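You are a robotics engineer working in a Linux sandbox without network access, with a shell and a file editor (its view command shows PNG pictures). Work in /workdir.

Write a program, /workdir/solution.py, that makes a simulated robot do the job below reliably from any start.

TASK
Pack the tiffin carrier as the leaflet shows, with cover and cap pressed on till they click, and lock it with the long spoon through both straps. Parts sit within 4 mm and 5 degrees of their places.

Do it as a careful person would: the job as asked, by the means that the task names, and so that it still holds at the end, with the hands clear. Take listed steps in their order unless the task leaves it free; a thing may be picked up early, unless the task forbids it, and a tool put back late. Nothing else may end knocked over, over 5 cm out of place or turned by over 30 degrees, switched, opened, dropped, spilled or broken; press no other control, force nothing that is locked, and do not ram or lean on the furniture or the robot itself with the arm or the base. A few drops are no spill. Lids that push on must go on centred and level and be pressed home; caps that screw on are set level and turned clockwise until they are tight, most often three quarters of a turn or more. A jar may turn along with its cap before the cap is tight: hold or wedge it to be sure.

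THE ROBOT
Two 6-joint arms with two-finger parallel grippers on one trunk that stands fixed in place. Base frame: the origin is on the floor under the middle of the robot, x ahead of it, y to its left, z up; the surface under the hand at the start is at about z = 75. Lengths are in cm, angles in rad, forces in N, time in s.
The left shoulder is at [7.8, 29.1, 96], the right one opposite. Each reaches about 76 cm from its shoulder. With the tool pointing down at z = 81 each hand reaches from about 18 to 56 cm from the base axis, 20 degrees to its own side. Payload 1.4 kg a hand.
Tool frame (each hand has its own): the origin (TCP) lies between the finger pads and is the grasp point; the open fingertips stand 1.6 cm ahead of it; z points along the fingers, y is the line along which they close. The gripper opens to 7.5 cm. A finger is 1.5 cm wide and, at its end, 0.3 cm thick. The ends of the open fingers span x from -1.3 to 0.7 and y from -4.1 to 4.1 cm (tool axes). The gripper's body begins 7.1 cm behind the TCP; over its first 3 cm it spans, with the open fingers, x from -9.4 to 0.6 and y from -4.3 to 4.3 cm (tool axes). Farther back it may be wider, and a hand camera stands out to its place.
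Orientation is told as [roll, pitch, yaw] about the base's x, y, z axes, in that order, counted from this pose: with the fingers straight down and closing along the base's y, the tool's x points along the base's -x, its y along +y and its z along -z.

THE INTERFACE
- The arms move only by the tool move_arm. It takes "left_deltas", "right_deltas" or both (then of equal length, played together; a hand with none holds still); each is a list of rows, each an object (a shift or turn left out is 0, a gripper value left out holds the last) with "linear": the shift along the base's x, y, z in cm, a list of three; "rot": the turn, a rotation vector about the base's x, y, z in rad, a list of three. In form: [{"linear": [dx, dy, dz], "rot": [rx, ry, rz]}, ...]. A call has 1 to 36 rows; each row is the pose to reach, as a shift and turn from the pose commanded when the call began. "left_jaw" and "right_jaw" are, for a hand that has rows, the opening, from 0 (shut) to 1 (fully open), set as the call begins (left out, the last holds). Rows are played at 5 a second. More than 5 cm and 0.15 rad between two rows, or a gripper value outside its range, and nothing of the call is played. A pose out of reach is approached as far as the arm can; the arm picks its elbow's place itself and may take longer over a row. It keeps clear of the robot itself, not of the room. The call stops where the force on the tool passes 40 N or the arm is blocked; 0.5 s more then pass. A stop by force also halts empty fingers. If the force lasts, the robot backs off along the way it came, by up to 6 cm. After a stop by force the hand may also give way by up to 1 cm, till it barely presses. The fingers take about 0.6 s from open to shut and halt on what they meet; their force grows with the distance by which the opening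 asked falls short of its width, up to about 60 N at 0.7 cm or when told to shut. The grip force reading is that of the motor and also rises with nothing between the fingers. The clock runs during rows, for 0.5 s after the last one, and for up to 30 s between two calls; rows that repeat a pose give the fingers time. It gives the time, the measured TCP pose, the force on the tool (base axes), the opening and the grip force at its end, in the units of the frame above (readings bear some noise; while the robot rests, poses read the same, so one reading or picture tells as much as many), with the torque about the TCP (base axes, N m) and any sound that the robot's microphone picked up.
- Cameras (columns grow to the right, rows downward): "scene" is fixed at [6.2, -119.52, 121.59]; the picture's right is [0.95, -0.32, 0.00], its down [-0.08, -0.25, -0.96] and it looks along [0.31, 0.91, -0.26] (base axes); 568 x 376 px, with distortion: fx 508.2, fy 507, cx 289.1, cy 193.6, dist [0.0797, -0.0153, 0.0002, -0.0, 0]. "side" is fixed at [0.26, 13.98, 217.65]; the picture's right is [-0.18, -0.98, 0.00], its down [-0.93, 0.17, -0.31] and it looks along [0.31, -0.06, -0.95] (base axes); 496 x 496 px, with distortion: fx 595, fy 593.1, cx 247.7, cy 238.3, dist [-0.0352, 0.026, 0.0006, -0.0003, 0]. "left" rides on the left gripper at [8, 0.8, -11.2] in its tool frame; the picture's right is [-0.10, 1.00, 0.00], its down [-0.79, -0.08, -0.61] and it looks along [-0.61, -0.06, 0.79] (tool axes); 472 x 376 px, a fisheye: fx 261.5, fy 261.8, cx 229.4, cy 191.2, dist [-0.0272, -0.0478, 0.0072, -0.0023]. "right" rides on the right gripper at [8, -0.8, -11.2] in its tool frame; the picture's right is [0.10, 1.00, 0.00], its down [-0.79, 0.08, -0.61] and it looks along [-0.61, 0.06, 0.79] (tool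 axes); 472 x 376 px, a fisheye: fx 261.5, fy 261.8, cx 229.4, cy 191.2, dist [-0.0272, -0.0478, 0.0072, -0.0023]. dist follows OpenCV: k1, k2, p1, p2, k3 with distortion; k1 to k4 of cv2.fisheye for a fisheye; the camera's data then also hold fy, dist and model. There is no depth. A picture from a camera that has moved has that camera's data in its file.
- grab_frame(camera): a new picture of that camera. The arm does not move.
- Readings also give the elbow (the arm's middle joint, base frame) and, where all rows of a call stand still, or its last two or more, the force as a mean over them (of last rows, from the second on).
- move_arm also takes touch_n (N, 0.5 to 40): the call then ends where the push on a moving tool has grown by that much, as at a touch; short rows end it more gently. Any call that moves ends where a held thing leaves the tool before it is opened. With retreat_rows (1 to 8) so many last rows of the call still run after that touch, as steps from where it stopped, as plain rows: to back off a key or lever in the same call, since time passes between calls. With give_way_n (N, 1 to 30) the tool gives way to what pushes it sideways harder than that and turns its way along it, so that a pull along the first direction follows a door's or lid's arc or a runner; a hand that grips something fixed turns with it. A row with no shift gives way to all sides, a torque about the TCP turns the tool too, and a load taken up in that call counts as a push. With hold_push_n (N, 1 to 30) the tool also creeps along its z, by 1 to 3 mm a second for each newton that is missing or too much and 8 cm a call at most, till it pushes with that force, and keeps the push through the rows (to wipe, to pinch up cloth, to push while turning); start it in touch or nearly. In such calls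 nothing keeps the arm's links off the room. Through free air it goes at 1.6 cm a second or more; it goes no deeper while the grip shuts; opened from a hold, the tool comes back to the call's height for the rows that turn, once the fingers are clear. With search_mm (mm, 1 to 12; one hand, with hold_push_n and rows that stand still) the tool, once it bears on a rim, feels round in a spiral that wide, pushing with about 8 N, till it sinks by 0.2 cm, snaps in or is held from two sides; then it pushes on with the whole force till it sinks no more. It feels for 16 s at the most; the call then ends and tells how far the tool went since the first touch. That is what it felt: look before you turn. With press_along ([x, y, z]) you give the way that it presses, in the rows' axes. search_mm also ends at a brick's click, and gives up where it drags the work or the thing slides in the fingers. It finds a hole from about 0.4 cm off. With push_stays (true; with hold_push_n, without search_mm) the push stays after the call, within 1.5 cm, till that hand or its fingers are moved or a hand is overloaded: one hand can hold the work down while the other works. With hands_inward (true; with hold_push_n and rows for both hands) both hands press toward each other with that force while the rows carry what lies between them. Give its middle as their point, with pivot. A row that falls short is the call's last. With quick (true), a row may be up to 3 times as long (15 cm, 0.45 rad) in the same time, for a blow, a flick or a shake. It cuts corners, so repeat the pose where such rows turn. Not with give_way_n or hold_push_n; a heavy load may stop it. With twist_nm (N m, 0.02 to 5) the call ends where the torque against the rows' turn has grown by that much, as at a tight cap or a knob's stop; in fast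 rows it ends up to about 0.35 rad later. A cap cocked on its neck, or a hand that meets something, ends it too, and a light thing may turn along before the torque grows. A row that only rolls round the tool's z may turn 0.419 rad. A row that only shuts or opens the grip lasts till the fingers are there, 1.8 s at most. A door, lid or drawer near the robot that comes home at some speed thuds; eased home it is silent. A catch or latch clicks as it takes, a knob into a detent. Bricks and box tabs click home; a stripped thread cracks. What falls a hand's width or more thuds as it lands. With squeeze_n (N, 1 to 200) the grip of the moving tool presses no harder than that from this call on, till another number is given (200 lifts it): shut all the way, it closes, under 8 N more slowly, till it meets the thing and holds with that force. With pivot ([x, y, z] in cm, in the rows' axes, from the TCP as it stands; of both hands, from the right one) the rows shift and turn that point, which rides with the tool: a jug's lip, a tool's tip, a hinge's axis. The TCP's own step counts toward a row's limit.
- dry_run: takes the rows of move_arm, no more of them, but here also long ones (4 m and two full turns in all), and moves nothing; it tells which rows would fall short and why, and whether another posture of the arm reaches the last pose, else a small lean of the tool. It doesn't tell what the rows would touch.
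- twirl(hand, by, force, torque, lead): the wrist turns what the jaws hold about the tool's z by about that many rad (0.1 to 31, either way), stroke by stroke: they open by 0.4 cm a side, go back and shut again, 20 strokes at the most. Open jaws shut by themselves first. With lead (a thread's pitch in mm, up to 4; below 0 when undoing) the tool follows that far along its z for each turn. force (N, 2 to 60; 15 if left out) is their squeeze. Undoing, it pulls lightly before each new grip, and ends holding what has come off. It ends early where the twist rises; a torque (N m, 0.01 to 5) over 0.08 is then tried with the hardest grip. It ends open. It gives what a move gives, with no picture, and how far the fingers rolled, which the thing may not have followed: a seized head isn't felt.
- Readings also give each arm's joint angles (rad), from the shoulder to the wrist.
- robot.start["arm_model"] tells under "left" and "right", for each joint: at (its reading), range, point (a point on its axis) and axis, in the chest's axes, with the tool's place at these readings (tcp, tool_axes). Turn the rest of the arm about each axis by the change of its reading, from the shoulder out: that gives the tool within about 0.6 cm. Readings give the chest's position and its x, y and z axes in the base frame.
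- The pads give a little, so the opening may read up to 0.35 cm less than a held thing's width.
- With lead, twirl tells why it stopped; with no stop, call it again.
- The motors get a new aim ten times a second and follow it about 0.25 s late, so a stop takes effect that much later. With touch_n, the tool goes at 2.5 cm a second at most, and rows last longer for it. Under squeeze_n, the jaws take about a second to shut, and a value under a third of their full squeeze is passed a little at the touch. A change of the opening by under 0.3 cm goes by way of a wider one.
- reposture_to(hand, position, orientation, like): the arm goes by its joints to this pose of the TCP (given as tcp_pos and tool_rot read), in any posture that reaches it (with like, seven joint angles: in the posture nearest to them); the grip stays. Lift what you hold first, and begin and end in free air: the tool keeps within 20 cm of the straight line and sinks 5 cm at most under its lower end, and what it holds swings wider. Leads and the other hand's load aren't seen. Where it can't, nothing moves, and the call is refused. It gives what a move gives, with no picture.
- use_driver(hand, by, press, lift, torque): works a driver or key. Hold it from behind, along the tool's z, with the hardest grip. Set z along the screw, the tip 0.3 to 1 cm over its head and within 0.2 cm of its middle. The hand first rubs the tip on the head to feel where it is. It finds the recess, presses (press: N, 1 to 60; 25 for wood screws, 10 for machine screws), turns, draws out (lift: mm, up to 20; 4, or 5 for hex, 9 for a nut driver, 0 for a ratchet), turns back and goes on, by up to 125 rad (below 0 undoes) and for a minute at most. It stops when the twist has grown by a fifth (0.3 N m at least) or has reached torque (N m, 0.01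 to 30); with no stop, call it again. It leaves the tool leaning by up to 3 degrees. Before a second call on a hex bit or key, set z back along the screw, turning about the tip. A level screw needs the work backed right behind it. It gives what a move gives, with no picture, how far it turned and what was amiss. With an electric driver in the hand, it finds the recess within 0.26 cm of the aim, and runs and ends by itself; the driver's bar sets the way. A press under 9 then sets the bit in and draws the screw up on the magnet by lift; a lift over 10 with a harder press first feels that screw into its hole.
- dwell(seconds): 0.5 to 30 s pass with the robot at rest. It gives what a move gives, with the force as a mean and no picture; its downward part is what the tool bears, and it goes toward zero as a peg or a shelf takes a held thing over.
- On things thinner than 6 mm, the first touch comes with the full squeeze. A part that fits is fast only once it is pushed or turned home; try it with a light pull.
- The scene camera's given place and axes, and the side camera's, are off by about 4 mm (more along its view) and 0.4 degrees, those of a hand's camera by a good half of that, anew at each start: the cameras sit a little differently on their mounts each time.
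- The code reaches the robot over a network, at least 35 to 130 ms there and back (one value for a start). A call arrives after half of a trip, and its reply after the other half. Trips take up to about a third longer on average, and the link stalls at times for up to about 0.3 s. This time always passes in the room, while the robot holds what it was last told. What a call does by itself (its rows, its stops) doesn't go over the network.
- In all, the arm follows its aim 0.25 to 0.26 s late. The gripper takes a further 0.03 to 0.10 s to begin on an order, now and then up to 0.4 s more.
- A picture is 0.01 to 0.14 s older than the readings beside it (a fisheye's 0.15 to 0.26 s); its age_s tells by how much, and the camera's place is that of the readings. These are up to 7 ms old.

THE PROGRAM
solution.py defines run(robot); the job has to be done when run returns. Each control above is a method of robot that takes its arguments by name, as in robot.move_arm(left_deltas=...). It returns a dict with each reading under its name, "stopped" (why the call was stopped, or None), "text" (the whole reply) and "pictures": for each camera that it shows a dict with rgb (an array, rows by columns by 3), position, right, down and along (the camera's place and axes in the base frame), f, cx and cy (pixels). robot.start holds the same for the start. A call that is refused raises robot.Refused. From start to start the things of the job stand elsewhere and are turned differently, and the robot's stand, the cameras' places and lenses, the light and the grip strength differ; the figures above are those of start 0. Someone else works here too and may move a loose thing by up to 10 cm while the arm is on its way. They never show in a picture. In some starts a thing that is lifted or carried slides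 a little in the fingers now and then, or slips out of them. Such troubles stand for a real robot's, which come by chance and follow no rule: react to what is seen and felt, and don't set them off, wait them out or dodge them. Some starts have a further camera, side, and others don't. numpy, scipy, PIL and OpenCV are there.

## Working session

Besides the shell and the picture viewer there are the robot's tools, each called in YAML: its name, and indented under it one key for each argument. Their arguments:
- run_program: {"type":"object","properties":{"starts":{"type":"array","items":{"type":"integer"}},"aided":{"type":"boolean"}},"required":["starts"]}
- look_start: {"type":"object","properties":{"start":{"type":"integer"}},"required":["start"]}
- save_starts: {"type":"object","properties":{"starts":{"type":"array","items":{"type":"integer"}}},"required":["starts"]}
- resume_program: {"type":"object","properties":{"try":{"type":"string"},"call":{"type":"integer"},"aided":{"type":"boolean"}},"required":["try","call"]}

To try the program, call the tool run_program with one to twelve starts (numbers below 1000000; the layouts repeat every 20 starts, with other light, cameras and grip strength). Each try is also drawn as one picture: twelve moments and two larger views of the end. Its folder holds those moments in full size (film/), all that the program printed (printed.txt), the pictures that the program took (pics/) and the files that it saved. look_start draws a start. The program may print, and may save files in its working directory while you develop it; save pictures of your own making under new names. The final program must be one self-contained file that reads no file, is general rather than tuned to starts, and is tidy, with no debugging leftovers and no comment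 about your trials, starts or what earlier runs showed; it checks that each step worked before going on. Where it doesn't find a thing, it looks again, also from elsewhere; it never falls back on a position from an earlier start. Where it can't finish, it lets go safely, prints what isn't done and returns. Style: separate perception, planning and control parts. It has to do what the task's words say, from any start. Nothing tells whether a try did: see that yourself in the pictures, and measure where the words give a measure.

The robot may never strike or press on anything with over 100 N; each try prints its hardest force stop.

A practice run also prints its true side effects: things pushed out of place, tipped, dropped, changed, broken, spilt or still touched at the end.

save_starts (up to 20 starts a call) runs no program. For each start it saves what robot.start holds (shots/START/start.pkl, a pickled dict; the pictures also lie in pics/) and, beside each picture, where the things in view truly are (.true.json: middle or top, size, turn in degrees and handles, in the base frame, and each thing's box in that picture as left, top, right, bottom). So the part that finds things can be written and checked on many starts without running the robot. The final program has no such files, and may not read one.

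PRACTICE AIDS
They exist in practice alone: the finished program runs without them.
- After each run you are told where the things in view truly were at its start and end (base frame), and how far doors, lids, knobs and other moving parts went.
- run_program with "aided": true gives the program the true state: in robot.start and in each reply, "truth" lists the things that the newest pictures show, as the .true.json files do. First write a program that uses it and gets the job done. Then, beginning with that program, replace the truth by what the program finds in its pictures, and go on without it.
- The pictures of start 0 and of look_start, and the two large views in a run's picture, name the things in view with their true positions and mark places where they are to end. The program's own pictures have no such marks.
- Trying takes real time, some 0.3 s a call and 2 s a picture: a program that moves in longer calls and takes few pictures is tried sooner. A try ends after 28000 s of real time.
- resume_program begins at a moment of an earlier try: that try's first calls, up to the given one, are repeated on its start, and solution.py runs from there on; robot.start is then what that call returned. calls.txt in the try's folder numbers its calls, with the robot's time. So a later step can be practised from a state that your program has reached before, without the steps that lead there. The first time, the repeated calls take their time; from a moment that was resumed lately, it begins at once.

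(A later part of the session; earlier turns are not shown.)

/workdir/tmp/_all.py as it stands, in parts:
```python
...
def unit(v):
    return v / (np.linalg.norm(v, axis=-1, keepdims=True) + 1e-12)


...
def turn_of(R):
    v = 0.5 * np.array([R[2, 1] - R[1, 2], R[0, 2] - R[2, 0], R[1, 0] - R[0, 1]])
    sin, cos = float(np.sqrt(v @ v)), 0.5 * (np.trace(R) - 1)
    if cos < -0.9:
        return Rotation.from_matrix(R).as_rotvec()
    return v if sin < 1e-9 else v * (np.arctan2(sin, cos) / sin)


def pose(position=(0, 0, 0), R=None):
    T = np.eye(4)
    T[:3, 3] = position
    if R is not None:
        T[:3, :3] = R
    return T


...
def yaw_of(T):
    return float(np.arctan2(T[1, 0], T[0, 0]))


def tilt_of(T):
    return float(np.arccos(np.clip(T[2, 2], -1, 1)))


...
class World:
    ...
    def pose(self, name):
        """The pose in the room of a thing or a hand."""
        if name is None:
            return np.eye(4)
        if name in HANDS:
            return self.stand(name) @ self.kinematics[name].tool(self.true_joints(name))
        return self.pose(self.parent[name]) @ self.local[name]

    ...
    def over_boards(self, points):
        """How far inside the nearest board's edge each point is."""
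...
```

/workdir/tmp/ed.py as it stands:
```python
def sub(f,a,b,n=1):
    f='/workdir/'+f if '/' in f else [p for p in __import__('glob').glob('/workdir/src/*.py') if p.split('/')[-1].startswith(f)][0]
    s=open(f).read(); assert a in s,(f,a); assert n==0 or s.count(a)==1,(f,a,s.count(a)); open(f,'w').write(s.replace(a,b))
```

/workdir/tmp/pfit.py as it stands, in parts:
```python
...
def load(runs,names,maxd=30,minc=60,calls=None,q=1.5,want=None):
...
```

```bash
cd /workdir; cat src/a_* src/e_*; cat tmp/dev.py tmp/show.py tmp/zoom.py
```

```text
import copy
import functools
import itertools
import re

import numpy as np
import cv2
from scipy.spatial import ConvexHull, KDTree
from scipy.spatial.transform import Rotation

# ======================================================================================
# Geometry: poses are 4x4 matrices, twists are (shift, turn) in the pose's own axes.
# ======================================================================================

X, Y, Z = np.eye(3)
TOOL_DOWN = np.diag([-1.0, 1.0, -1.0])


def unit(v):
    return v / (np.linalg.norm(v, axis=-1, keepdims=True) + 1e-12)


def skew(v):
    return np.array([[0, -v[2], v[1]], [v[2], 0, -v[0]], [-v[1], v[0], 0]])


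def turn(w):
    angle = float(np.sqrt(np.dot(w, w)))
    if angle < 1e-12:
        return np.eye(3)
    k = skew(np.asarray(w) / angle)
    return np.eye(3) + np.sin(angle) * k + (1 - np.cos(angle)) * k @ k


def turn_of(R):
    v = 0.5 * np.array([R[2, 1] - R[1, 2], R[0, 2] - R[2, 0], R[1, 0] - R[0, 1]])
    sin, cos = float(np.sqrt(v @ v)), 0.5 * (np.trace(R) - 1)
    if cos < -0.9:
        return Rotation.from_matrix(R).as_rotvec()
    return v if sin < 1e-9 else v * (np.arctan2(sin, cos) / sin)


def pose(position=(0, 0, 0), R=None):
    T = np.eye(4)
    T[:3, 3] = position
    if R is not None:
        T[:3, :3] = R
    return T


def upright(position, yaw):
    return pose(position, turn(Z * yaw))


def inverse(T):
    return pose(-T[:3, :3].T @ T[:3, 3], T[:3, :3].T)


def apply(T, points):
    return np.asarray(points, float) @ T[:3, :3].T + T[:3, 3]


def twisted(T, twist):
    return T @ pose(twist[:3], turn(twist[3:]))


def twist_between(A, B):
    D = inverse(A) @ B
    return np.concatenate([D[:3, 3], turn_of(D[:3, :3])])


def adjoint(T):
    R = T[:3, :3]
    A = np.zeros((6, 6))
    A[:3, :3] = A[3:, 3:] = R
    A[:3, 3:] = skew(T[:3, 3]) @ R
    return A


def shifted(T, shift):
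    return pose(T[:3, 3] + shift, T[:3, :3])


def blend(A, B, s):
    w = turn_of(B[:3, :3] @ A[:3, :3].T)
    return pose(A[:3, 3] + s * (B[:3, 3] - A[:3, 3]), turn(s * w) @ A[:3, :3])


def yaw_of(T):
    return float(np.arctan2(T[1, 0], T[0, 0]))


def tilt_of(T):
    return float(np.arccos(np.clip(T[2, 2], -1, 1)))


def wrap(angle, period=2 * np.pi):
    return (angle + period / 2) % period - period / 2


def tool_axes(yaw, lean=0.0, roll=0.0):
    """Fingers down, then leaning toward the heading 'yaw' about the closing line."""
    return turn(Z * yaw) @ turn(-Y * lean) @ turn(X * roll) @ TOOL_DOWN


def ring(radius, z, count):
    a = (np.arange(count) + 0.5) * (2 * np.pi / count)
    return np.stack([radius * np.cos(a), radius * np.sin(a), np.full(count, float(z))], -1)


def corners(xs, ys, zs):
    return np.array([[x, y, z] for x in xs for y in ys for z in zs], float)


# ======================================================================================
# The arm's joints: heading, three pitches, the wrist's swing and its roll.
# ======================================================================================

def about(axis, angles):
    """Turns about the x, y or z axis (0, 1, 2) for an array of angles."""
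    i, j = (axis + 1) % 3, (axis + 2) % 3
    R = np.zeros(np.shape(angles) + (3, 3))
    R[..., axis, axis] = 1
    R[..., i, i] = R[..., j, j] = np.cos(angles)
    R[..., j, i] = np.sin(angles)
    R[..., i, j] = -R[..., j, i]
    return R


class Kinematics:
    AXES = (2, 1, 1, 1, 0, 2)
    LINK_MASSES = (0.0, 1.5, 1.0, 0.45, 0.4, 0.7)
    BALLS = np.array([(10.2, 0, -11.6, 0.4)] + [(x, side * y, z, radius) for side in (1, -1)
                                                for x, y, z, radius in ((-1.2, 3, -2, 1.8), (-1, 5.3, -7, 1.1), (-6.5, 6, -7.6, 2))])

    def __init__(self, start, hand):
        model, chest = start['arm_model'][hand], np.array(start['chest position'], float)
        used = [i for i, axis in enumerate(model['axis']) if np.linalg.norm(axis) > 0.5]
        points, axes = np.array(model['point'])[used] + chest, unit(np.array(model['axis'])[used])
        tool = pose(np.array(model['tcp']) + chest, Rotation.from_matrix(np.array(model['tool_axes']).T).as_matrix())
        wrist = points[5] + axes[5] * ((points[4] - points[5]) @ axes[5])
        self.base = np.array([points[0, 0], points[0, 1], points[1, 2]])
        self.links = [np.linalg.norm(points[1] - self.base) * X]
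        self.links += [np.linalg.norm(b - a) * Z for a, b in ((points[1], points[2]), (points[2], points[3]), (points[3], wrist))]
        self.links += [0 * Z, -apply(inverse(tool), wrist) * (1, 0, 1)]
        joints = self.solve(tool)
        sense = np.sign((self.chain(joints)[2] * axes).sum(1))
        spare = np.array(model['range'])[used] - np.array(model['at'])[used, None]
        self.limits = np.sort(joints[:, None] + sense[:, None] * spare, axis=1)

    def chain(self, joints):
        """The tool's pose, and the place and axis of each joint."""
        joints = np.asarray(joints, float)
        R, at = np.eye(3), self.base + np.zeros(joints.shape[:-1] + (3,))
        points, axes = [], []
        for i, axis in enumerate(self.AXES):
            R = R @ about(axis, joints[..., i])
            points.append(at)
            axes.append(R[..., axis])
            at = at + R @ self.links[i]
        tool = np.zeros(joints.shape[:-1] + (4, 4))
        tool[..., :3, :3], tool[..., :3, 3], tool[..., 3, 3] = R, at, 1
        return tool, np.stack(points, -2), np.stack(axes, -2)

    def tool(self, joints):
        return self.chain(joints)[0]

    def solve(self, tool):
        """The joints for tool poses; out of reach the elbow's angle is below zero."""
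        R = tool[..., :3, :3]
        wrist = tool[..., :3, 3] - R @ self.links[5] - self.base
        heading = np.arctan2(wrist[..., 1], wrist[..., 0])
        M = about(2, -heading) @ R
        pitch = np.arctan2(M[..., 0, 2], M[..., 2, 2]) % (2 * np.pi)
        upper, fore, short = (self.links[i][2] for i in (1, 2, 3))
        out = np.hypot(wrist[..., 0], wrist[..., 1]) - self.links[0][0] - short * np.sin(pitch)
        up = wrist[..., 2] - short * np.cos(pitch)
        cos = (out ** 2 + up ** 2 - upper ** 2 - fore ** 2) / (2 * upper * fore)
        elbow = np.where(cos > 1, 1 - cos, np.arccos(np.clip(cos, -1, 1)))
        shoulder = np.arctan2(out, up) - np.arctan2(fore * np.sin(elbow), upper + fore * np.cos(elbow))
        return np.stack([heading, shoulder, elbow, pitch - shoulder - elbow,
                         -np.arcsin(np.clip(M[..., 1, 2], -1, 1)), np.arctan2(M[..., 1, 0], M[..., 1, 1])], -1)

    def room(self, joints):
        """How far the nearest joint is from its limit; a nearly straight elbow counts as one."""
        spare = np.minimum(joints - self.limits[:, 0], self.limits[:, 1] - joints).min(-1)
        return np.minimum(spare, 0.6 * (joints[..., 2] - 0.25))

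    def body_gap(self, tools):
        """How far the gripper and its camera stay from the shoulders and from the platform under them."""
        x, y, z = np.moveaxis(tools[..., :3, :3] @ self.BALLS[:, :3].T + tools[..., :3, 3:], -2, 0)
        shoulders = np.maximum(np.hypot(x - self.base[0], np.abs(y) - abs(self.base[1])) - 6, z - self.base[2] - 5.8)
        platform = np.maximum(x - self.base[0] - 10.3, z - self.base[2] + 9.3)
        return (np.minimum(shoulders, platform) - self.BALLS[:, 3]).min(-1)

    def jacobian(self, joints):
        """The tool's twist for each joint."""
        tool, points, axes = self.chain(joints)
        R = tool[:3, :3]
        return np.vstack([(np.cross(axes, tool[:3, 3] - points) @ R).T, (axes @ R).T])

    def weight_torques(self, joints, load):
        """Roughly what the links and a load (kg) at the tool put on each joint, in N m."""
        tool, points, axes = self.chain(joints)
        centres = np.vstack([(points[:5] + points[1:]) / 2, apply(tool, (-4.2, 0, -9.5)), tool[:3, 3]])
        masses = np.append(self.LINK_MASSES, load)
        return np.array([-0.0981 * axes[j] @ np.cross(masses[j:] @ (centres[j:] - points[j]), Z) for j in range(6)])
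import sys,glob,pickle,json,time,os
_src=''.join(open(f).read() for f in sorted(glob.glob('/workdir/src/*.py')))
open('/workdir/tmp/_all.py','w').write(_src)
exec(compile(_src,'/workdir/tmp/_all.py','exec'))
np.set_printoptions(precision=2,suppress=True,linewidth=170)
NAMES={'carrier frame':'frame','dal tin':'dal','rice tin':'rice','bread tin':'bread','carrier lid':'lid','dal cover':'cover','pot cap':'cap','pickle pot':'pot','locking spoon':'spoon','first tiffin board':'board1','second tiffin board':'board2'}
def true_poses(things):
    out={}
    for t in things:
        n=NAMES.get(t['name'])
        if n is None: continue
        c=np.array(t['centre'],float)
        if n.startswith('board'): c[2]=75
        elif n=='spoon': c[2]=76.95
        else: c[2]-=t['size'][2]/2
        out[n]=(upright(c,np.radians(t['yaw'])),t.get('tilt',0))
    return out
def truth_of(start):
    th=[]
    for f in glob.glob(f'/workdir/shots/{start%20}/pics/*.true.json'): th+=json.load(open(f))['things']
    d=true_poses(th)
    if start%20==9: d['board1']=(upright([50.8,11,75],-np.pi/2),0)
    return d
def draw(pic,fits,k=3,crop=False,flip=True,size=None):
    im=cv2.resize(np.clip(pic.raw*1.15,0,255).astype(np.uint8),None,fx=k,fy=k,interpolation=cv2.INTER_CUBIC); A=[]
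    for f in fits:
        if f is None: continue
        px=pic.project(apply(f.relative,f.scan.edges.points)); A.append(px)
        for p,h in zip(px,f.hits):
            cv2.circle(im,tuple(int(v) for v in np.rint(((p+.5)*k-.5)*8)),8 if k<5 else 10,(0,255,0) if h>0.5 else (255,0,0),-1,cv2.LINE_AA,3)
    if crop and A:
        A=np.vstack(A); c=(A.min(0)+A.max(0))/2; h=(A.max(0)-A.min(0)).max()/2+8
        lo=np.maximum(((c-h)*k).astype(int),0); hi=((c+h)*k).astype(int); im=im[lo[1]:hi[1],lo[0]:hi[0]]
    if size: s=size/max(im.shape[:2]); im=cv2.resize(im,None,fx=s,fy=s,interpolation=cv2.INTER_AREA)
    return im[::-1,::-1].copy() if flip and pic.fisheye else im
def grid(ims,n,path='/workdir/tmp/a.jpg'):
    ims=list(ims)
    h=max(i.shape[0] for i in ims); w=max(i.shape[1] for i in ims)
    ims=[np.pad(i,((0,h-i.shape[0]),(0,w-i.shape[1]),(0,0))) for i in ims]
    while len(ims)%n: ims.append(np.zeros_like(ims[0]))
    cv2.imwrite(path,np.vstack([np.hstack(ims[i:i+n]) for i in range(0,len(ims),n)])[:,:,::-1],[cv2.IMWRITE_JPEG_QUALITY,92])
def label(im,t):
    im=np.ascontiguousarray(im); cv2.putText(im,t,(4,16),0,0.5,(0,0,0),3); cv2.putText(im,t,(4,16),0,0.5,(255,255,0),1); return im
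def read_tool(r,h): return pose(r[h+'_tcp_pos'],Rotation.from_euler('xyz',r[h+'_tool_rot']).as_matrix()@TOOL_DOWN)
def survey_data(st,run='01[01]'):
    S,log=pickle.load(open(glob.glob(f'/workdir/runs/{run}_start{st}/log.pkl')[0],'rb'))
    K={h:Kinematics(S,h) for h in HANDS}
    mounts={h:inverse(read_tool(S,h))@Picture(h,S['pictures'][h]).given for h in HANDS}
    views=[]
    for h,p,q,side,op,oq in log:
        pic=Picture(h,p); o='left' if h=='right' else 'right'
        qq=K[h].solve(pic.given@inverse(mounts[h]))
        v=View(pic,{h:Posture(qq,side,op),o:Posture(oq,np.zeros(6),7.5)}); v.q=q; views.append(v)
    return World(K,mounts,views[0].postures),views
def load_pic(path):
    d=json.load(open(path[:-4]+'.json')); d['rgb']=cv2.imread(path)[:,:,::-1]; return Picture(path[:-4].split('_')[-1],d)
def run_views(run,count=10):
    """fresh world and survey views of a harness run"""
    import harness
    job,_=pickle.load(open(sorted(glob.glob(f'/workdir/runs/{run}/ck/*.pkl'))[0],'rb')); K,mounts=job.world.kinematics,job.world.mounts
    po={h:Posture(K[h].solve(survey_pose(h,*SURVEY[0])),np.zeros(6),7.5) for h in HANDS}; views=[]
    for f in [f for f in sorted(glob.glob(f'/workdir/runs/{run}/pics/*.png')) if '/000_' not in f][:count]:
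        pic=load_pic(f); h=pic.camera; q=K[h].solve(pic.given@inverse(mounts[h]))
        po=dict(po); po[h]=Posture(q,np.sign(q-po[h].joints),7.5); views.append(View(pic,po))
    return World(K,mounts,views[0].postures),views
from dev import *
run=sys.argv[1]; ims=[]; k=float(os.environ.get('K',1.3)); cols=int(os.environ.get('C',3))
fs=sorted(glob.glob(f'/workdir/runs/{run}/dbg/*.pkl'))
if len(sys.argv)>2: fs=[f for f in fs if int(f[-7:-4]) in map(int,sys.argv[2:])]
for f in fs:
    h,data,fits,poses,C,things,po=pickle.load(open(f,'rb')); pic=Picture(h,data)
    im=cv2.resize(np.clip(pic.raw*1.15,0,255).astype(np.uint8),None,fx=k,fy=k,interpolation=cv2.INTER_CUBIC)
    if not os.environ.get('RAW'):
      for n,(rel,pts,hits) in fits.items():
        for p,hh in zip(pic.project(apply(rel,pts)),hits): cv2.circle(im,tuple(int(v) for v in np.rint(((p+.5)*k-.5)*8)),6,(0,255,0) if hh>0.5 else (255,0,0),-1,cv2.LINE_AA,3)
    ims.append(label(im[::-1,::-1],f[-7:-4]+' '+h))
grid(ims,min(cols,len(ims)))
from dev import *
ims=[]; size=int(os.environ.get('S',620))
for a in sys.argv[1:]:
    run,n,name=a.split(':'); h,data,fits,poses,C,things,po=pickle.load(open(f'/workdir/runs/{run}/dbg/%03d.pkl'%int(n),'rb')); pic=Picture(h,data)
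    names=name.split(','); px={m:pic.project(apply(fits[m][0],fits[m][1])) for m in names if m in fits}
    A=px[names[0]] if names[0] in px else pic.project(apply(inverse(C)@poses[names[0]],cloud_of(names[0])))
    c=(A.min(0)+A.max(0))/2; r=(A.max(0)-A.min(0)).max()/2*float(os.environ.get('Z',1))+8; k=size/2/r
    M=np.array([[-k,0,size/2+k*c[0]],[0,-k,size/2+k*c[1]]])
    im=cv2.warpAffine((np.clip(pic.raw/255*1.1,0,1)**0.8*255).astype(np.uint8),M,(size,size),flags=cv2.INTER_CUBIC)
    if not os.environ.get('RAW'):
      for m in px:
        for p,hh in zip(px[m]@M[:,:2].T+M[:,2],fits[m][2]): cv2.circle(im,tuple(int(v) for v in np.rint(p*8)),9,(0,255,0) if hh>0.5 else (255,0,0),-1,cv2.LINE_AA,3)
    ims.append(label(im,a))
grid(ims,min(len(ims),int(os.environ.get('C',3))))
```

```bash
cd /workdir; cat src/d_*; sed -n 1,168p src/b_* | grep -n "^def \|^class \|    def \|\"\"\""
```

```text
# ======================================================================================
# Perception 2: pictures, and fitting a shape's edges to a picture.
# ======================================================================================

def colour_levels(rgb):
    """How much each pixel is of each named colour; axis -1 follows ANY, DARK, ORANGE and so on."""
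    log = np.log(np.maximum(rgb, 0) + 12.0)
    r, g, b = log[..., 0], log[..., 1], log[..., 2]
    return np.stack([0 * r, -(r + g) / 2, r - 0.6 * g - 0.4 * b, g - r, b - r, r - g, 1.6 * g - 0.6 * r - b, r - b], -1)


class Picture:
    def __init__(self, camera, data):
        self.camera = camera
        self.raw = np.asarray(data['rgb'], np.float32)
        self.rgb = cv2.GaussianBlur(self.raw, (0, 0), 0.55)
        self.smooth = cv2.GaussianBlur(self.raw, (0, 0), 1.0)
        self.focal = np.array([data['f'], data.get('fy', data['f'])], float)
        self.centre = np.array([data['cx'], data['cy']], float)
        self.dist = np.concatenate([np.asarray(data.get('dist', []), float), np.zeros(5)])
        self.fisheye = data.get('model') == 'fisheye'
        u, _, v = np.linalg.svd(np.array([data['right'], data['down'], data['along']], float).T)
        self.given = pose(data['position'], u @ v)
        grain = np.linalg.norm(self.rgb[:, 2:] - self.rgb[:, :-2], axis=-1)[self.rgb[:, 1:-1].min(-1) > 40]
        self.noise = max(0.4, 0.3 * float(np.percentile(grain, 35))) if grain.size else 1.0
        logs = np.log(self.rgb[:230:3, ::3].reshape(-1, 3) + 12)
        pale = (np.ptp(logs, axis=1) < 0.3) & (logs.mean(1) > np.log(102)) & (logs.max(1) < np.log(262))
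        self.white = np.median(logs[pale], 0) if pale.sum() > 200 else np.full(3, np.log(165), np.float32)

    def project(self, points):
        x, y, z = points[..., 0], points[..., 1], points[..., 2]
        k = self.dist
        if self.fisheye:
            r = np.hypot(x, y) + 1e-9
            angle = np.minimum(np.arctan2(r, z), 1.25)
            t = angle * angle
            scale = angle * (1 + t * (k[0] + t * (k[1] + t * (k[2] + t * k[3])))) / r
            a, b = x * scale, y * scale
        else:
            z = np.maximum(z, 1e-3)
            a, b = np.clip(x / z, -1.2, 1.2), np.clip(y / z, -1.2, 1.2)
            t = a * a + b * b
            scale = 1 + t * (k[0] + t * (k[1] + t * k[4]))
            a, b = (a * scale + 2 * k[2] * a * b + k[3] * (t + 2 * a * a),
                    b * scale + k[2] * (t + 2 * b * b) + 2 * k[3] * a * b)
        return np.stack([a, b], -1) * self.focal + self.centre

    def holds(self, pixels, margin=4):
        height, width = self.rgb.shape[:2]
        inside = (pixels > margin).all(-1) & (pixels[..., 0] < width - 1 - margin) & (pixels[..., 1] < height - 1 - margin)
        if self.fisheye:
            inside &= np.linalg.norm((pixels - self.centre) / self.focal, axis=-1) < 0.915 - margin / self.focal[0]
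        return inside

    def sample(self, pixels, image=None):
        image = self.rgb if image is None else image
        flat = np.ascontiguousarray(pixels.reshape(pixels.shape[0], -1, 2), np.float32)
        values = cv2.remap(image, flat, None, cv2.INTER_CUBIC, borderMode=cv2.BORDER_REPLICATE)
        return values.reshape(pixels.shape[:-1] + image.shape[2:])

    def tones(self, rgb):
        log = np.log(np.maximum(rgb, 0) + 12) - self.white
        return np.stack([log[..., 0] - log[..., 1], log[..., 1] - log[..., 2], log.max(-1)], -1)

    def likeness(self, shape, relative, hidden):
        """How well the colours agree with the shape's, in its least agreeing patch that is in sight."""
        eye, likeness = inverse(relative)[:3, 3], 1.0
        for patch in shape.patches:
            at = apply(relative, patch.points)
            pixels = self.project(at)
            seen = (unit(eye - patch.points) * patch.normals).sum(1) > 0.45
            seen &= self.holds(pixels) & ~shape.hides(patch.points, eye) & ~hidden(at)
            if seen.sum() >= 6:
                likeness = min(likeness, float(patch.likeness(self.tones(self.sample(pixels[seen][None]))).mean()))
        return likeness


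class Scan:
    """The edges that a picture shows across each edge point of a shape, within some pixels (coarser ones close by)."""
    STEP, KEPT, CLUTTER, FINEST = 0.5, 5, 0.12, 17.0

    def __init__(self, picture, edges, relative, reach):
        at = apply(relative, edges.points)
        pixels = picture.project(at)
        slope = np.stack([(picture.project(at + 0.01 * axis) - pixels) / 0.01 for axis in relative[:3, :3].T], -1)
        tangent = np.einsum('nij,nj->ni', slope, edges.along)
        scale = np.linalg.norm(slope, axis=(1, 2)) / np.sqrt(2)
        usable = picture.holds(pixels) & (np.linalg.norm(tangent, axis=1) > 0.22 * scale)
        self.edges, self.pixels, slope = edges[usable], pixels[usable], slope[usable]
        self.count = len(self.edges)
        if self.count < 6:
            self.count = 0
            return
        tangent = unit(tangent[usable])
        normal = tangent[:, ::-1] * (1, -1)
        pull = np.einsum('nij,ni->nj', slope, normal)
        side = np.where((pull * self.edges.outward).sum(1) < 0, -1.0, 1.0)[:, None]
        coarse = np.maximum(scale[usable] / self.FINEST, 1)[:, None]
        self.normal, pull = normal * side * coarse, pull * side / coarse
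        self.jacobian = np.hstack([pull, np.cross(self.edges.points, pull)])
        self.weight = self.edges.weight * min(1.0, float(np.median(scale[usable])) / 9.0)
        self._find(picture, tangent, reach)

    def _find(self, picture, tangent, reach):
        offsets = np.arange(-reach - 2.5, reach + 2.6, self.STEP)
        lines = self.pixels[:, None] + offsets[None, :, None] * self.normal[:, None]
        profile = sum(picture.sample(lines + t * tangent[:, None]) for t in (-1.3, 0, 1.3)) / 3
        size = np.linalg.norm(profile[:, 5:-3] - profile[:, 3:-5], axis=-1)
        levels = np.take_along_axis(colour_levels(profile), self.edges.colour[:, None, None], -1)[..., 0]
        drop = levels[:, 1:-7] - levels[:, 7:-1]
        fitting = np.where(self.edges.colour[:, None] == ANY, 1.0, np.clip(drop / 0.12, 0, 1))
        left, middle, right = size[:, :-2], size[:, 1:-1], size[:, 2:]
        ratio = (middle / (2.2 * picture.noise)) ** 3
        contrast = middle / (profile[:, 5:-5].mean(-1) + 25)
        strength = ratio / (1 + ratio) * contrast / (contrast + 0.05) * fitting[:, 1:-1]
        strength = np.where((middle >= left) & (middle > right), strength, 0)
        place = offsets[5:-5] + self.STEP * 0.5 * (left - right) / np.minimum(left - 2 * middle + right, -1e-6)
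        best = np.argsort(-strength, axis=1)[:, :max(self.KEPT, int(reach * 0.6))]
        self.strength = np.take_along_axis(strength, best, 1)
        self.place = np.where(self.strength > 0, np.take_along_axis(place, best, 1), 99.0)

    def match(self, shifts, width):
        """For shifts (..., points): the support that each found edge gives each point."""
        return self.strength * np.exp(-0.5 * ((shifts[..., None] - self.place) / width) ** 2)

    def score(self, support):
        return (np.log1p(support.sum(-1) / self.CLUTTER) * self.weight).sum(-1)

    def climb(self, twists, mean, stiffness, widths):
        """Moves each trial twist uphill; returns the twists, their scores and their information."""
        for width in widths:
            support = self.match(twists @ self.jacobian.T, width)
            total = support.sum(-1)
            target = (support * self.place).sum(-1) / (total + 1e-12)
            trust = TRUST * self.weight * total / (total + self.CLUTTER) / width ** 2
            information = (self.jacobian.T * trust[:, None]) @ self.jacobian
            force = (trust * target) @ self.jacobian + stiffness @ mean
            twists = np.linalg.solve(information + stiffness, force[..., None])[..., 0]
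        off = twists - mean
        scores = TRUST * self.score(self.match(twists @ self.jacobian.T, widths[-1])) - 0.5 * ((off @ stiffness) * off).sum(1)
        return twists, scores, information

    def promising(self, mean, spread, reach, rng, count):
        """The best of many twists drawn from the prior."""
        draws = rng.standard_normal((2500, 6)) * rng.uniform(0.4, 1.3, (2500, 1))
        twists = mean + draws @ np.linalg.cholesky(spread + 1e-12 * np.eye(6)).T
        grid = np.arange(-reach - 4, reach + 4.1, self.STEP)
        table = np.log1p(self.match(grid[:, None] + np.zeros(self.count), 1.0 + reach / 16).sum(-1) / self.CLUTTER) * self.weight
        index = np.clip(np.rint((twists @ self.jacobian.T - grid[0]) / self.STEP), 0, len(grid) - 1).astype(int)
        scores = TRUST * table[index, np.arange(self.count)].sum(1) - 0.25 * (draws ** 2).sum(1)
        return np.vstack([mean, twists[np.argsort(-scores)[:count]]])


TRUST = 0.5


class Fit:
    """A shape's pose in a camera's axes, what the picture tells of it, and how well its edges agree."""

    def __init__(self, relative, information, scan, twist, score):
        self.relative, self.information, self.scan, self.score = relative, information, scan, score
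        self.hits = np.minimum(scan.match(scan.jacobian @ twist, 0.75).max(-1) / 0.55, 1)
        self.count = scan.count

    def share(self, group=None):
        chosen = np.ones(self.count, bool) if group is None else self.scan.edges.group == group
        weight = self.scan.edges.weight[chosen]
        return float((self.hits[chosen] * weight).sum() / (weight.sum() + 2.0))


def fit_shape(picture, shape, expected, spread, hidden=None):
    """Finds the shape near its expected pose; spread is the covariance of a twist of that pose."""
    def scan_at(relative, reach):
        edges = shape.edges(inverse(relative)[:3, 3])
        if hidden is not None:
            edges = edges[~hidden(apply(relative, edges.points))]
        return Scan(picture, edges, relative, reach)

    stiffness = np.linalg.inv(spread + 1e-10 * np.eye(6))
    scan = scan_at(expected, 3)
    if not scan.count:
        return None
    sway = np.sqrt(((scan.jacobian @ spread) * scan.jacobian).sum(1))
    reach = int(np.clip(2.8 * np.percentile(sway, 85) + 2, 3, 26))
    rng = np.random.default_rng(0)
    relative = expected
    for reach, count in ([(reach, 24), (6, 8)] if reach > 8 else [(reach, 12)]) + [(3, 0)]:
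        scan = scan_at(relative, reach)
        if not scan.count:
            return None
        mean = twist_between(relative, expected)
        if count == 0:
            trials, widths = np.zeros((1, 6)), (0.8, 0.6, 0.5, 0.5, 0.5)
        elif relative is expected:
            trials, widths = scan.promising(mean, spread, reach, rng, count), (2.2, 1.8, 1.4, 1.1, 0.9, 0.7, 0.7)[reach < 6:]
        else:
            near = np.linalg.inv(stiffness + scan.jacobian.T @ scan.jacobian / (scan.count * 1.5))
            trials, widths = scan.promising(np.zeros(6), near, reach, rng, count), (1.4, 1.1, 0.9, 0.7, 0.7)
        twists, scores, information = scan.climb(trials, mean, stiffness, widths)
        best = int(np.argmax(scores))
        relative = twisted(relative, twists[best])
    return Fit(relative, information[best], scan, twists[best], float(scores[best]))
10:class Wall:
11:    """Thin upright tube."""
13:    def __init__(self, radius, low, high):
16:    def hides(self, points, eye, margin):
29:class Disc:
30:    def __init__(self, radius, z):
33:    def hides(self, points, eye, margin):
40:class Block:
41:    """Convex solid."""
43:    def __init__(self, points):
48:    def hides(self, points, eye, margin):
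56:    def edges(self):
57:        """Each sharp edge with the outward normals of its two faces."""
66:class Edges:
67:    """Points on edges, each with its direction, its outward side, colour, weight and group."""
69:    def __init__(self, points, along, outward, colour=ANY, weight=1.0, group=0):
76:    def fields(self):
79:    def __getitem__(self, keep):
82:    def __len__(self):
86:    def join(parts):
90:def spaced(a, b, step, margin=0.12):
99:def circle(radius, z, count, side=None, **style):
100:    """A round edge; with side 'near' or 'far', only the half that faces the eye or not."""
109:def wire(points, along, radius, **style):
110:    """Both outlines of a round wire."""
111:    def seen(eye):
117:def hoop(radius, z, thickness, count, **style):
121:def flanks(radius, low, high, count, **style):
122:    """The two upright outlines of a cylinder."""
123:    def seen(eye):
134:def ellipsoid(centre, radii, count, **style):
137:    def seen(eye):
147:def facets(edges, step, crease=0.4, keep=None, hole=False, weight=1.0, **style):
148:    """Edges between flat faces: outlines count fully, creases between two lit faces less."""
155:    def seen(eye):
164:def hole_edges(points, axis):
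165:    """The two mouths of a square hole that runs along an axis."""
```

```bash
cd /workdir; cat > tmp/e.py <<'E'
from ed import sub
sub('k_','''        start = self.kinematics.tool(self.command)
        return [{'linear': (T[:3, 3] - start[:3, 3]).tolist(), 'rot': turn_of(T[:3, :3] @ start[:3, :3].T).tolist()}
                for T in self.kinematics.tool(np.array(commands))]
''','''        """Rows for joint commands; their turns run on beyond half a turn without a jump."""
        start, turned, rows = self.kinematics.tool(self.command), np.zeros(3), []
        for tool in self.kinematics.tool(np.array(commands)):
            short = turn_of(tool[:3, :3] @ start[:3, :3].T)
            turned = min(short, short - 2 * np.pi * unit(short), key=lambda way: np.linalg.norm(way - turned))
            rows.append({'linear': (tool[:3, 3] - start[:3, 3]).tolist(), 'rot': turned.tolist()})
        return rows
''')
E
cd tmp; python3 e.py; cd ..; head -c 9000 runs/027_start34/calls.log | cut -c1-190 | sed -n 20,125p
```

```text
28 move r 8  [35.2, -9.73, 76.99] [0.0, -1.2, 1.3] 6.19  
29 move r 4 {'right_jaw': 0.0} [35.21, -9.7, 76.86] [-0.4, 0.5, 0.8] 4.06  
30 move r 10  [35.23, -9.73, 79.26] [-0.4, 0.7, 0.5] 4.06  
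31 look r  cap 0.94/51/0 board1 0.88/27/1 dal 0.93/169/1 rice 0.87/43/0 bread 0.66/199/1 frame 0.92/177/1
   held [ 0.04  0.13  0.17 -0.01 -0.   -0.  ]
[ck 31]
33 move r 22  [33.07, -22.75, 85.31] [1.1, -0.1, 0.1] 4.06  
34 move r 22  [39.4, -34.27, 78.95] [-0.3, 0.2, 0.4] 4.06  
35 look r  cap 0.94/51/0 board2 0.94/46/2 lid 0.88/169/4 rice 0.86/97/3 frame 0.90/65/2
36 move r 8  [39.88, -34.38, 78.13] [-1.2, 0.6, 0.2] 4.06  
37 move r 9  [39.7, -34.37, 77.57] [0.2, 0.4, 4.6] 4.06  
38 move r 4 {'right_jaw': 0.6746666666666666} [39.66, -34.35, 77.48] [0.8, 0.0, 2.9] 5.04  
39 move r 12  [39.9, -34.35, 83.54] [-0.8, -0.3, -1.1] 5.04  
40 look r  cap 0.96/71/1 board2 0.94/55/1 lid 0.88/200/2 rice 0.82/88/3 frame 0.94/102/0 spoon 0.86/81/1
[ck 40]
== pick frame right 4.0 [36.99 -7.09 75.  ]
42 move r 27 {'right_jaw': 0.30666666666666664} [45.87, -12.15, 94.68] [-1.5, -0.6, -0.7] 2.24  
43 look r  frame 0.93/270/2 board1 0.97/84/1 dal 0.81/268/2 bread 0.68/235/2 cover 0.98/94/1 pot 0.97/85/1
44 move r 6  [45.94, -11.87, 93.09] [-0.2, 0.5, 0.3] 2.24  
45 look r  frame 0.90/278/1 board1 0.95/84/1 dal 0.82/268/2 bread 0.69/226/1 cover 0.98/94/0 pot 0.97/85/1
46 move r 6  [45.65, -12.02, 92.79] [-0.7, 0.2, -0.3] 2.24  
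47 move r 6  [45.9, -12.0, 92.96] [-1.3, -0.4, 0.5] 2.24  
48 move r 13  [46.05, -12.17, 89.4] [0.6, 0.3, 0.9] 2.24  
49 move r 8  [46.09, -12.15, 88.7] [0.7, -0.5, 0.4] 2.24  
50 move r 4 {'right_jaw': 0.0} [46.07, -12.14, 88.66] [0.0, 0.2, 2.0] 0.28  
51 move r 7  [45.9, -12.17, 89.66] [-0.5, -0.2, -5.6] 0.28  
52 look r  frame 0.91/262/1 board1 0.94/84/3 dal 0.86/266/1 bread 0.72/214/2 cover 0.98/94/0 pot 0.97/85/1
   held [-0.17 -0.09 -0.18  0.    0.   -0.  ]
[ck 52]
54 move r 23  [34.48, -1.3, 90.51] [1.3, 0.9, -4.0] 0.28  
55 look r  frame 0.92/263/2 board1 0.92/73/1 dal 0.92/271/4 bread 0.89/255/1 cover 0.96/53/0 pot 0.97/85/1
56 move r 8  [34.44, -1.3, 89.62] [-0.7, 0.1, 1.1] 0.28  
57 move r 8  [34.56, -1.44, 89.53] [-1.2, -0.2, 7.1] 0.28  
58 move r 4 {'right_jaw': 0.17066666666666666} [34.61, -1.88, 88.72] [-0.2, 1.1, -0.1] 1.29  
59 move r 12  [34.75, -2.07, 94.94] [-0.6, -0.4, -0.8] 1.29  
60 look r  frame* 0.92/270/9 board1 0.93/76/1 board2 0.91/20/0 dal 0.86/272/8 rice 0.13/31/0 bread 0.84/289/1 cover 0.98/82/1 pot 0.97/85/0
[ck 60]
== pick frame right 3.3 [36.96 -7.04 75.  ]
62 move r 12 {'right_jaw': 0.30666666666666664} [38.67, -12.95, 94.73] [0.9, 0.1, 1.0] 2.3  
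63 look r  frame 0.93/294/1 board1 0.91/81/1 board2 0.93/28/0 dal 0.89/250/3 rice 0.21/45/2 bread 0.76/186/0 cover 0.98/93/1 pot 0.97/85/0 spoon 0.89/33/0
64 move r 7  [38.79, -12.96, 92.88] [-0.6, -0.1, 0.2] 2.3  
== find rice True [ 37.36 -16.82  75.02]
65 look r  frame 0.92/300/0 board1 0.90/80/1 board2 0.93/27/0 dal 0.87/234/2 rice** 0.93/152/1 bread 0.75/168/0 cover 0.98/93/0 pot 0.97/85/0 spoon 0.87/27/0
66 move r 6  [38.81, -12.89, 92.74] [-0.5, -0.3, 1.3] 2.3  
67 move r 6  [38.83, -12.86, 92.73] [-0.4, -0.2, 0.4] 2.3  
68 move r 12  [38.85, -12.61, 89.51] [0.8, -0.3, 0.6] 2.3  
69 move r 8  [38.54, -12.2, 88.55] [-0.5, -0.1, 0.4] 2.3  
70 move r 4 {'right_jaw': 0.0} [38.65, -12.18, 88.56] [0.1, 0.2, 2.4] 0.28  
71 move r 7  [38.6, -12.18, 89.73] [0.9, 0.3, -4.8] 0.28  
72 look r  frame 0.92/263/2 board1 0.94/71/1 board2 0.90/28/3 dal 0.91/206/1 rice 0.90/173/2 bread 0.75/149/0 cover 0.98/93/0 pot 0.91/27/0
   held [-0.06  0.05  0.02  0.    0.   -0.  ]
[ck 72]
!! TROUBLE no clear way for the right hand
[ck 72]
73 move r 4 {'right_jaw': 0.0} [38.61, -12.17, 89.75] [1.0, -0.3, -5.6] 0.28  
74 move l 4 {'left_jaw': 1.0} [24.13, 46.39, 103.16] [0.3, -0.3, 0.1] 7.5  
!! TROUBLE no clear way for the right hand
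[ck 74]
75 move r 4 {'right_jaw': 0.0} [38.7, -12.14, 89.81] [0.6, -0.4, -4.3] 0.28  
76 move l 4 {'left_jaw': 1.0} [24.13, 46.39, 103.16] [-0.7, -1.1, 1.4] 7.5  
!! TROUBLE no clear way for the right hand
[ck 76]
77 move r 4 {'right_jaw': 0.0} [38.71, -12.15, 89.88] [0.6, -0.1, -5.2] 0.28  
78 move l 4 {'left_jaw': 1.0} [24.13, 46.39, 103.16] [0.3, 0.3, -0.3] 7.5  
80 move r 7  [38.86, -11.89, 90.17] [-0.2, -0.5, -4.7] 0.28  
81 look r  frame 0.93/258/1 board1 0.92/73/2 board2 0.94/30/2 dal 0.93/190/1 rice 0.92/168/11 bread 0.77/123/1 cover 0.98/93/1 pot 0.95/51/1 spoon 0.78/27/0
!! TROUBLE the spot for the frame is no longer free
[ck 81]
82 move r 4 {'right_jaw': 0.0} [38.86, -11.89, 90.18] [-0.8, -0.2, -5.0] 0.28  
83 move l 4 {'left_jaw': 1.0} [24.13, 46.39, 103.16] [0.6, 0.1, 0.2] 7.5  
85 move r 20  [48.49, -11.58, 90.36] [-1.8, -0.5, -4.4] 0.28  
86 look r  frame 0.92/262/0 board1 0.95/66/0 dal 0.86/164/1 bread 0.75/222/0 cover 0.98/88/1 pot 0.95/47/1
87 move r 9  [48.36, -10.87, 88.94] [0.3, -0.4, -3.7] 0.28  
88 move r 8  [48.44, -11.22, 88.53] [-0.4, -0.4, 4.6] 0.28  
89 move r 4 {'right_jaw': 0.17066666666666666} [48.48, -11.24, 88.53] [0.8, -0.4, 0.4] 1.29  
90 move r 13  [48.58, -11.18, 94.82] [-3.1, -0.9, -1.2] 1.29  
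91 look r  frame 0.94/290/2 board1 0.96/78/1 dal 0.79/181/2 bread 0.74/238/0 cover 0.98/93/1 pot 0.97/85/0
[ck 91]
== pick dal left 1.7 final
93 move r 23  [23.62, -46.56, 103.24] [1.5, 0.3, 1.5] 1.29  
95 move l 25 {'left_jaw': 0.30666666666666664} [37.65, 26.53, 93.18] [0.1, 1.1, 0.9] 2.35  
96 move l 25 {'left_jaw': 0.30666666666666664} [32.74, 4.11, 86.07] [0.2, 1.3, 0.0] 2.35  
97 look l  dal 0.89/269/4 board1 0.88/77/1 bread 0.90/213/0 cover 0.97/93/1 pot 0.97/85/0 frame 0.91/322/3
98 move l 9  [32.75, 4.44, 82.26] [0.2, -1.0, 0.6] 2.35  
99 look l  dal 0.92/228/1 board1 0.89/75/3 bread 0.77/204/14 cover 0.95/86/1 pot 0.90/80/3 frame 0.93/316/2
100 move l 7  [32.81, 4.48, 80.98] [-0.4, 0.2, 1.1] 2.35  
101 move l 8  [32.74, 4.18, 80.01] [-0.4, 0.0, 0.4] 2.35  
102 move l 4 {'left_jaw': 0.0} [32.74, 4.19, 80.02] [-0.1, 0.6, 2.4] 0.34  
103 move l 10  [32.5, 4.16, 82.27] [-0.5, -0.1, -3.4] 0.34  
104 look l  dal 0.88/206/6 board1 0.86/49/6 bread 0.80/174/7 cover 0.95/90/1 frame 0.90/306/2
   held [-0.37 -0.07 -0.03  0.01 -0.    0.08]
[ck 104]
106 move l 26  [36.05, -0.02, 96.91] [-0.8, -0.6, -2.1] 0.34  
107 move l 26  [42.59, -10.33, 95.53] [-0.1, 0.6, -1.4] 0.34  
108 look l  dal 0.82/204/0 frame 0.95/113/3 board2 0.96/86/3 lid 0.94/144/7 cap 0.97/74/1 rice 0.92/117/1 spoon 0.94/101/0
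       dal [-0.07  0.14 16.05 -1.07  0.85 -0.02] sd [0.07 0.07 0.06 0.61 0.59 0.74] 
109 move l 12  [42.24, -10.95, 94.17] [0.0, 0.2, -2.0] 0.34  
110 look l  dal 0.84/205/0 frame 0.97/122/3 board2 0.96/91/1 lid 0.96/146/1 cap 0.97/77/0 rice 0.92/114/0 spoon 0.93/101/0
       dal [ 0.27 -0.19 14.7   0.17 -0.05 -0.86] sd [0.06 0.06 0.05 0.47 0.45 0.55] 
111 move l 12  [42.42, -10.46, 91.85] [0.1, 0.0, -1.8] 0.34  
112 look l  dal 0.86/196/0 frame 0.95/124/3 board2 0.97/98/1 lid 0.95/138/1 cap 0.97/77/0 rice 0.92/130/1 spoon 0.95/101/0
       dal [ 0.02  0.03 12.36  0.01  0.28 -0.24] sd [0.05 0.04 0.04 0.4  0.38 0.46] 
113 move l 12  [42.6, -10.44, 90.64] [-0.3, 0.2, -2.5] 0.34  
114 look l  dal 0.87/165/0 frame 0.94/109/2 board2 0.97/100/1 lid 0.96/131/1 cap 0.97/76/0 rice 0.94/138/2 spoon 0.95/101/0
       dal [ 0.13  0.15 11.15 -0.31  0.44  0.16] sd [0.06 0.06 0.04 0.56 0.56 0.68] 
115 move l 13  [42.24, -10.72, 88.0] [1.0, -0.4, -2.5] 0.34  
```

```bash
cd /workdir/tmp; export OMP_NUM_THREADS=1 OPENBLAS_NUM_THREADS=1; cat > t1.py <<'E'
from harness import *
for n in (52,60,72):
    job,_=pickle.load(open('/workdir/runs/027_start34/ck/%03d.pkl'%n,'rb')); W=job.world
    P=W.pose('frame'); print(n,P[:3,3],tilt_of(P),yaw_of(P),P[:3,2],W.over_boards(P[:3,3]))
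for n in (43,55,60,63,65):
    h,data,fits,poses,C,things,po=pickle.load(open('/workdir/runs/027_start34/dbg/%03d.pkl'%n,'rb'))
    print(n,poses['frame'][:3,3],tilt_of(poses['frame']),[(t['name'],t['centre'],t.get('tilt')) for t in things if t['name'] in('carrier frame','rice tin','first tiffin board','second tiffin board')], poses['board1'][:3,3],poses['board2'][:3,3])
E
python3 t1.py; python3 show.py 027_start34 55 60 63
```

```text
52 [ 50.16 -15.62  75.76] 0.016965714146361527 -0.7220769849311366 [ 0.01 -0.01  1.  ] -11.388294959111086
60 [37.17 -6.19 75.42] 0.07292776824570538 -1.1575148733036698 [-0.01 -0.07  1.  ] -5.0145600913458495
72 [36.93 -6.11 76.43] 0.08276321496126848 -1.1601131151462036 [-0.01 -0.08  1.  ] -4.932127346163334
43 [ 50.71 -15.71  75.05] 0.00768261619846174 [('carrier frame', [50.6, -15.9, 82.6], 0), ('rice tin', [38.3, -16.5, 77.0], 0), ('first tiffin board', [39.8, 14.5, 75.4], 0), ('second tiffin board', [43.9, -43.1, 76.0], 0)] [39.97 14.78 74.99] [ 44.06 -42.95  74.99]
55 [37.18 -6.39 76.46] 0.020840134516959583 [('carrier frame', [37.0, -6.8, 84.1], 1), ('rice tin', [37.2, -16.9, 77.0], 0), ('first tiffin board', [39.8, 14.5, 75.4], 0), ('second tiffin board', [43.9, -43.1, 76.0], 0)] [39.96 14.82 74.98] [ 44.06 -42.91  74.99]
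60 [37.17 -6.19 75.42] 0.07292776824570538 [('carrier frame', [37.0, -7.0, 83.0], 4), ('rice tin', [37.2, -17.0, 77.0], 0), ('first tiffin board', [39.8, 14.5, 75.4], 0)] [39.96 14.82 74.98] [ 44.07 -42.9   74.99]
63 [37.15 -6.21 75.42] 0.07869442220506907 [('carrier frame', [37.0, -7.0, 83.0], 4), ('rice tin', [37.2, -17.0, 77.0], 0), ('first tiffin board', [39.8, 14.5, 75.4], 0), ('second tiffin board', [43.9, -43.1, 76.0], 0)] [39.96 14.82 74.98] [ 44.06 -42.9   74.99]
65 [37.14 -6.22 75.41] 0.08065822966059805 [('carrier frame', [37.0, -7.0, 83.0], 4), ('rice tin', [37.2, -17.0, 77.0], 0), ('first tiffin board', [39.8, 14.5, 75.4], 0), ('second tiffin board', [43.9, -43.1, 76.0], 0)] [39.96 14.82 74.98] [ 44.06 -42.91  74.99]
```

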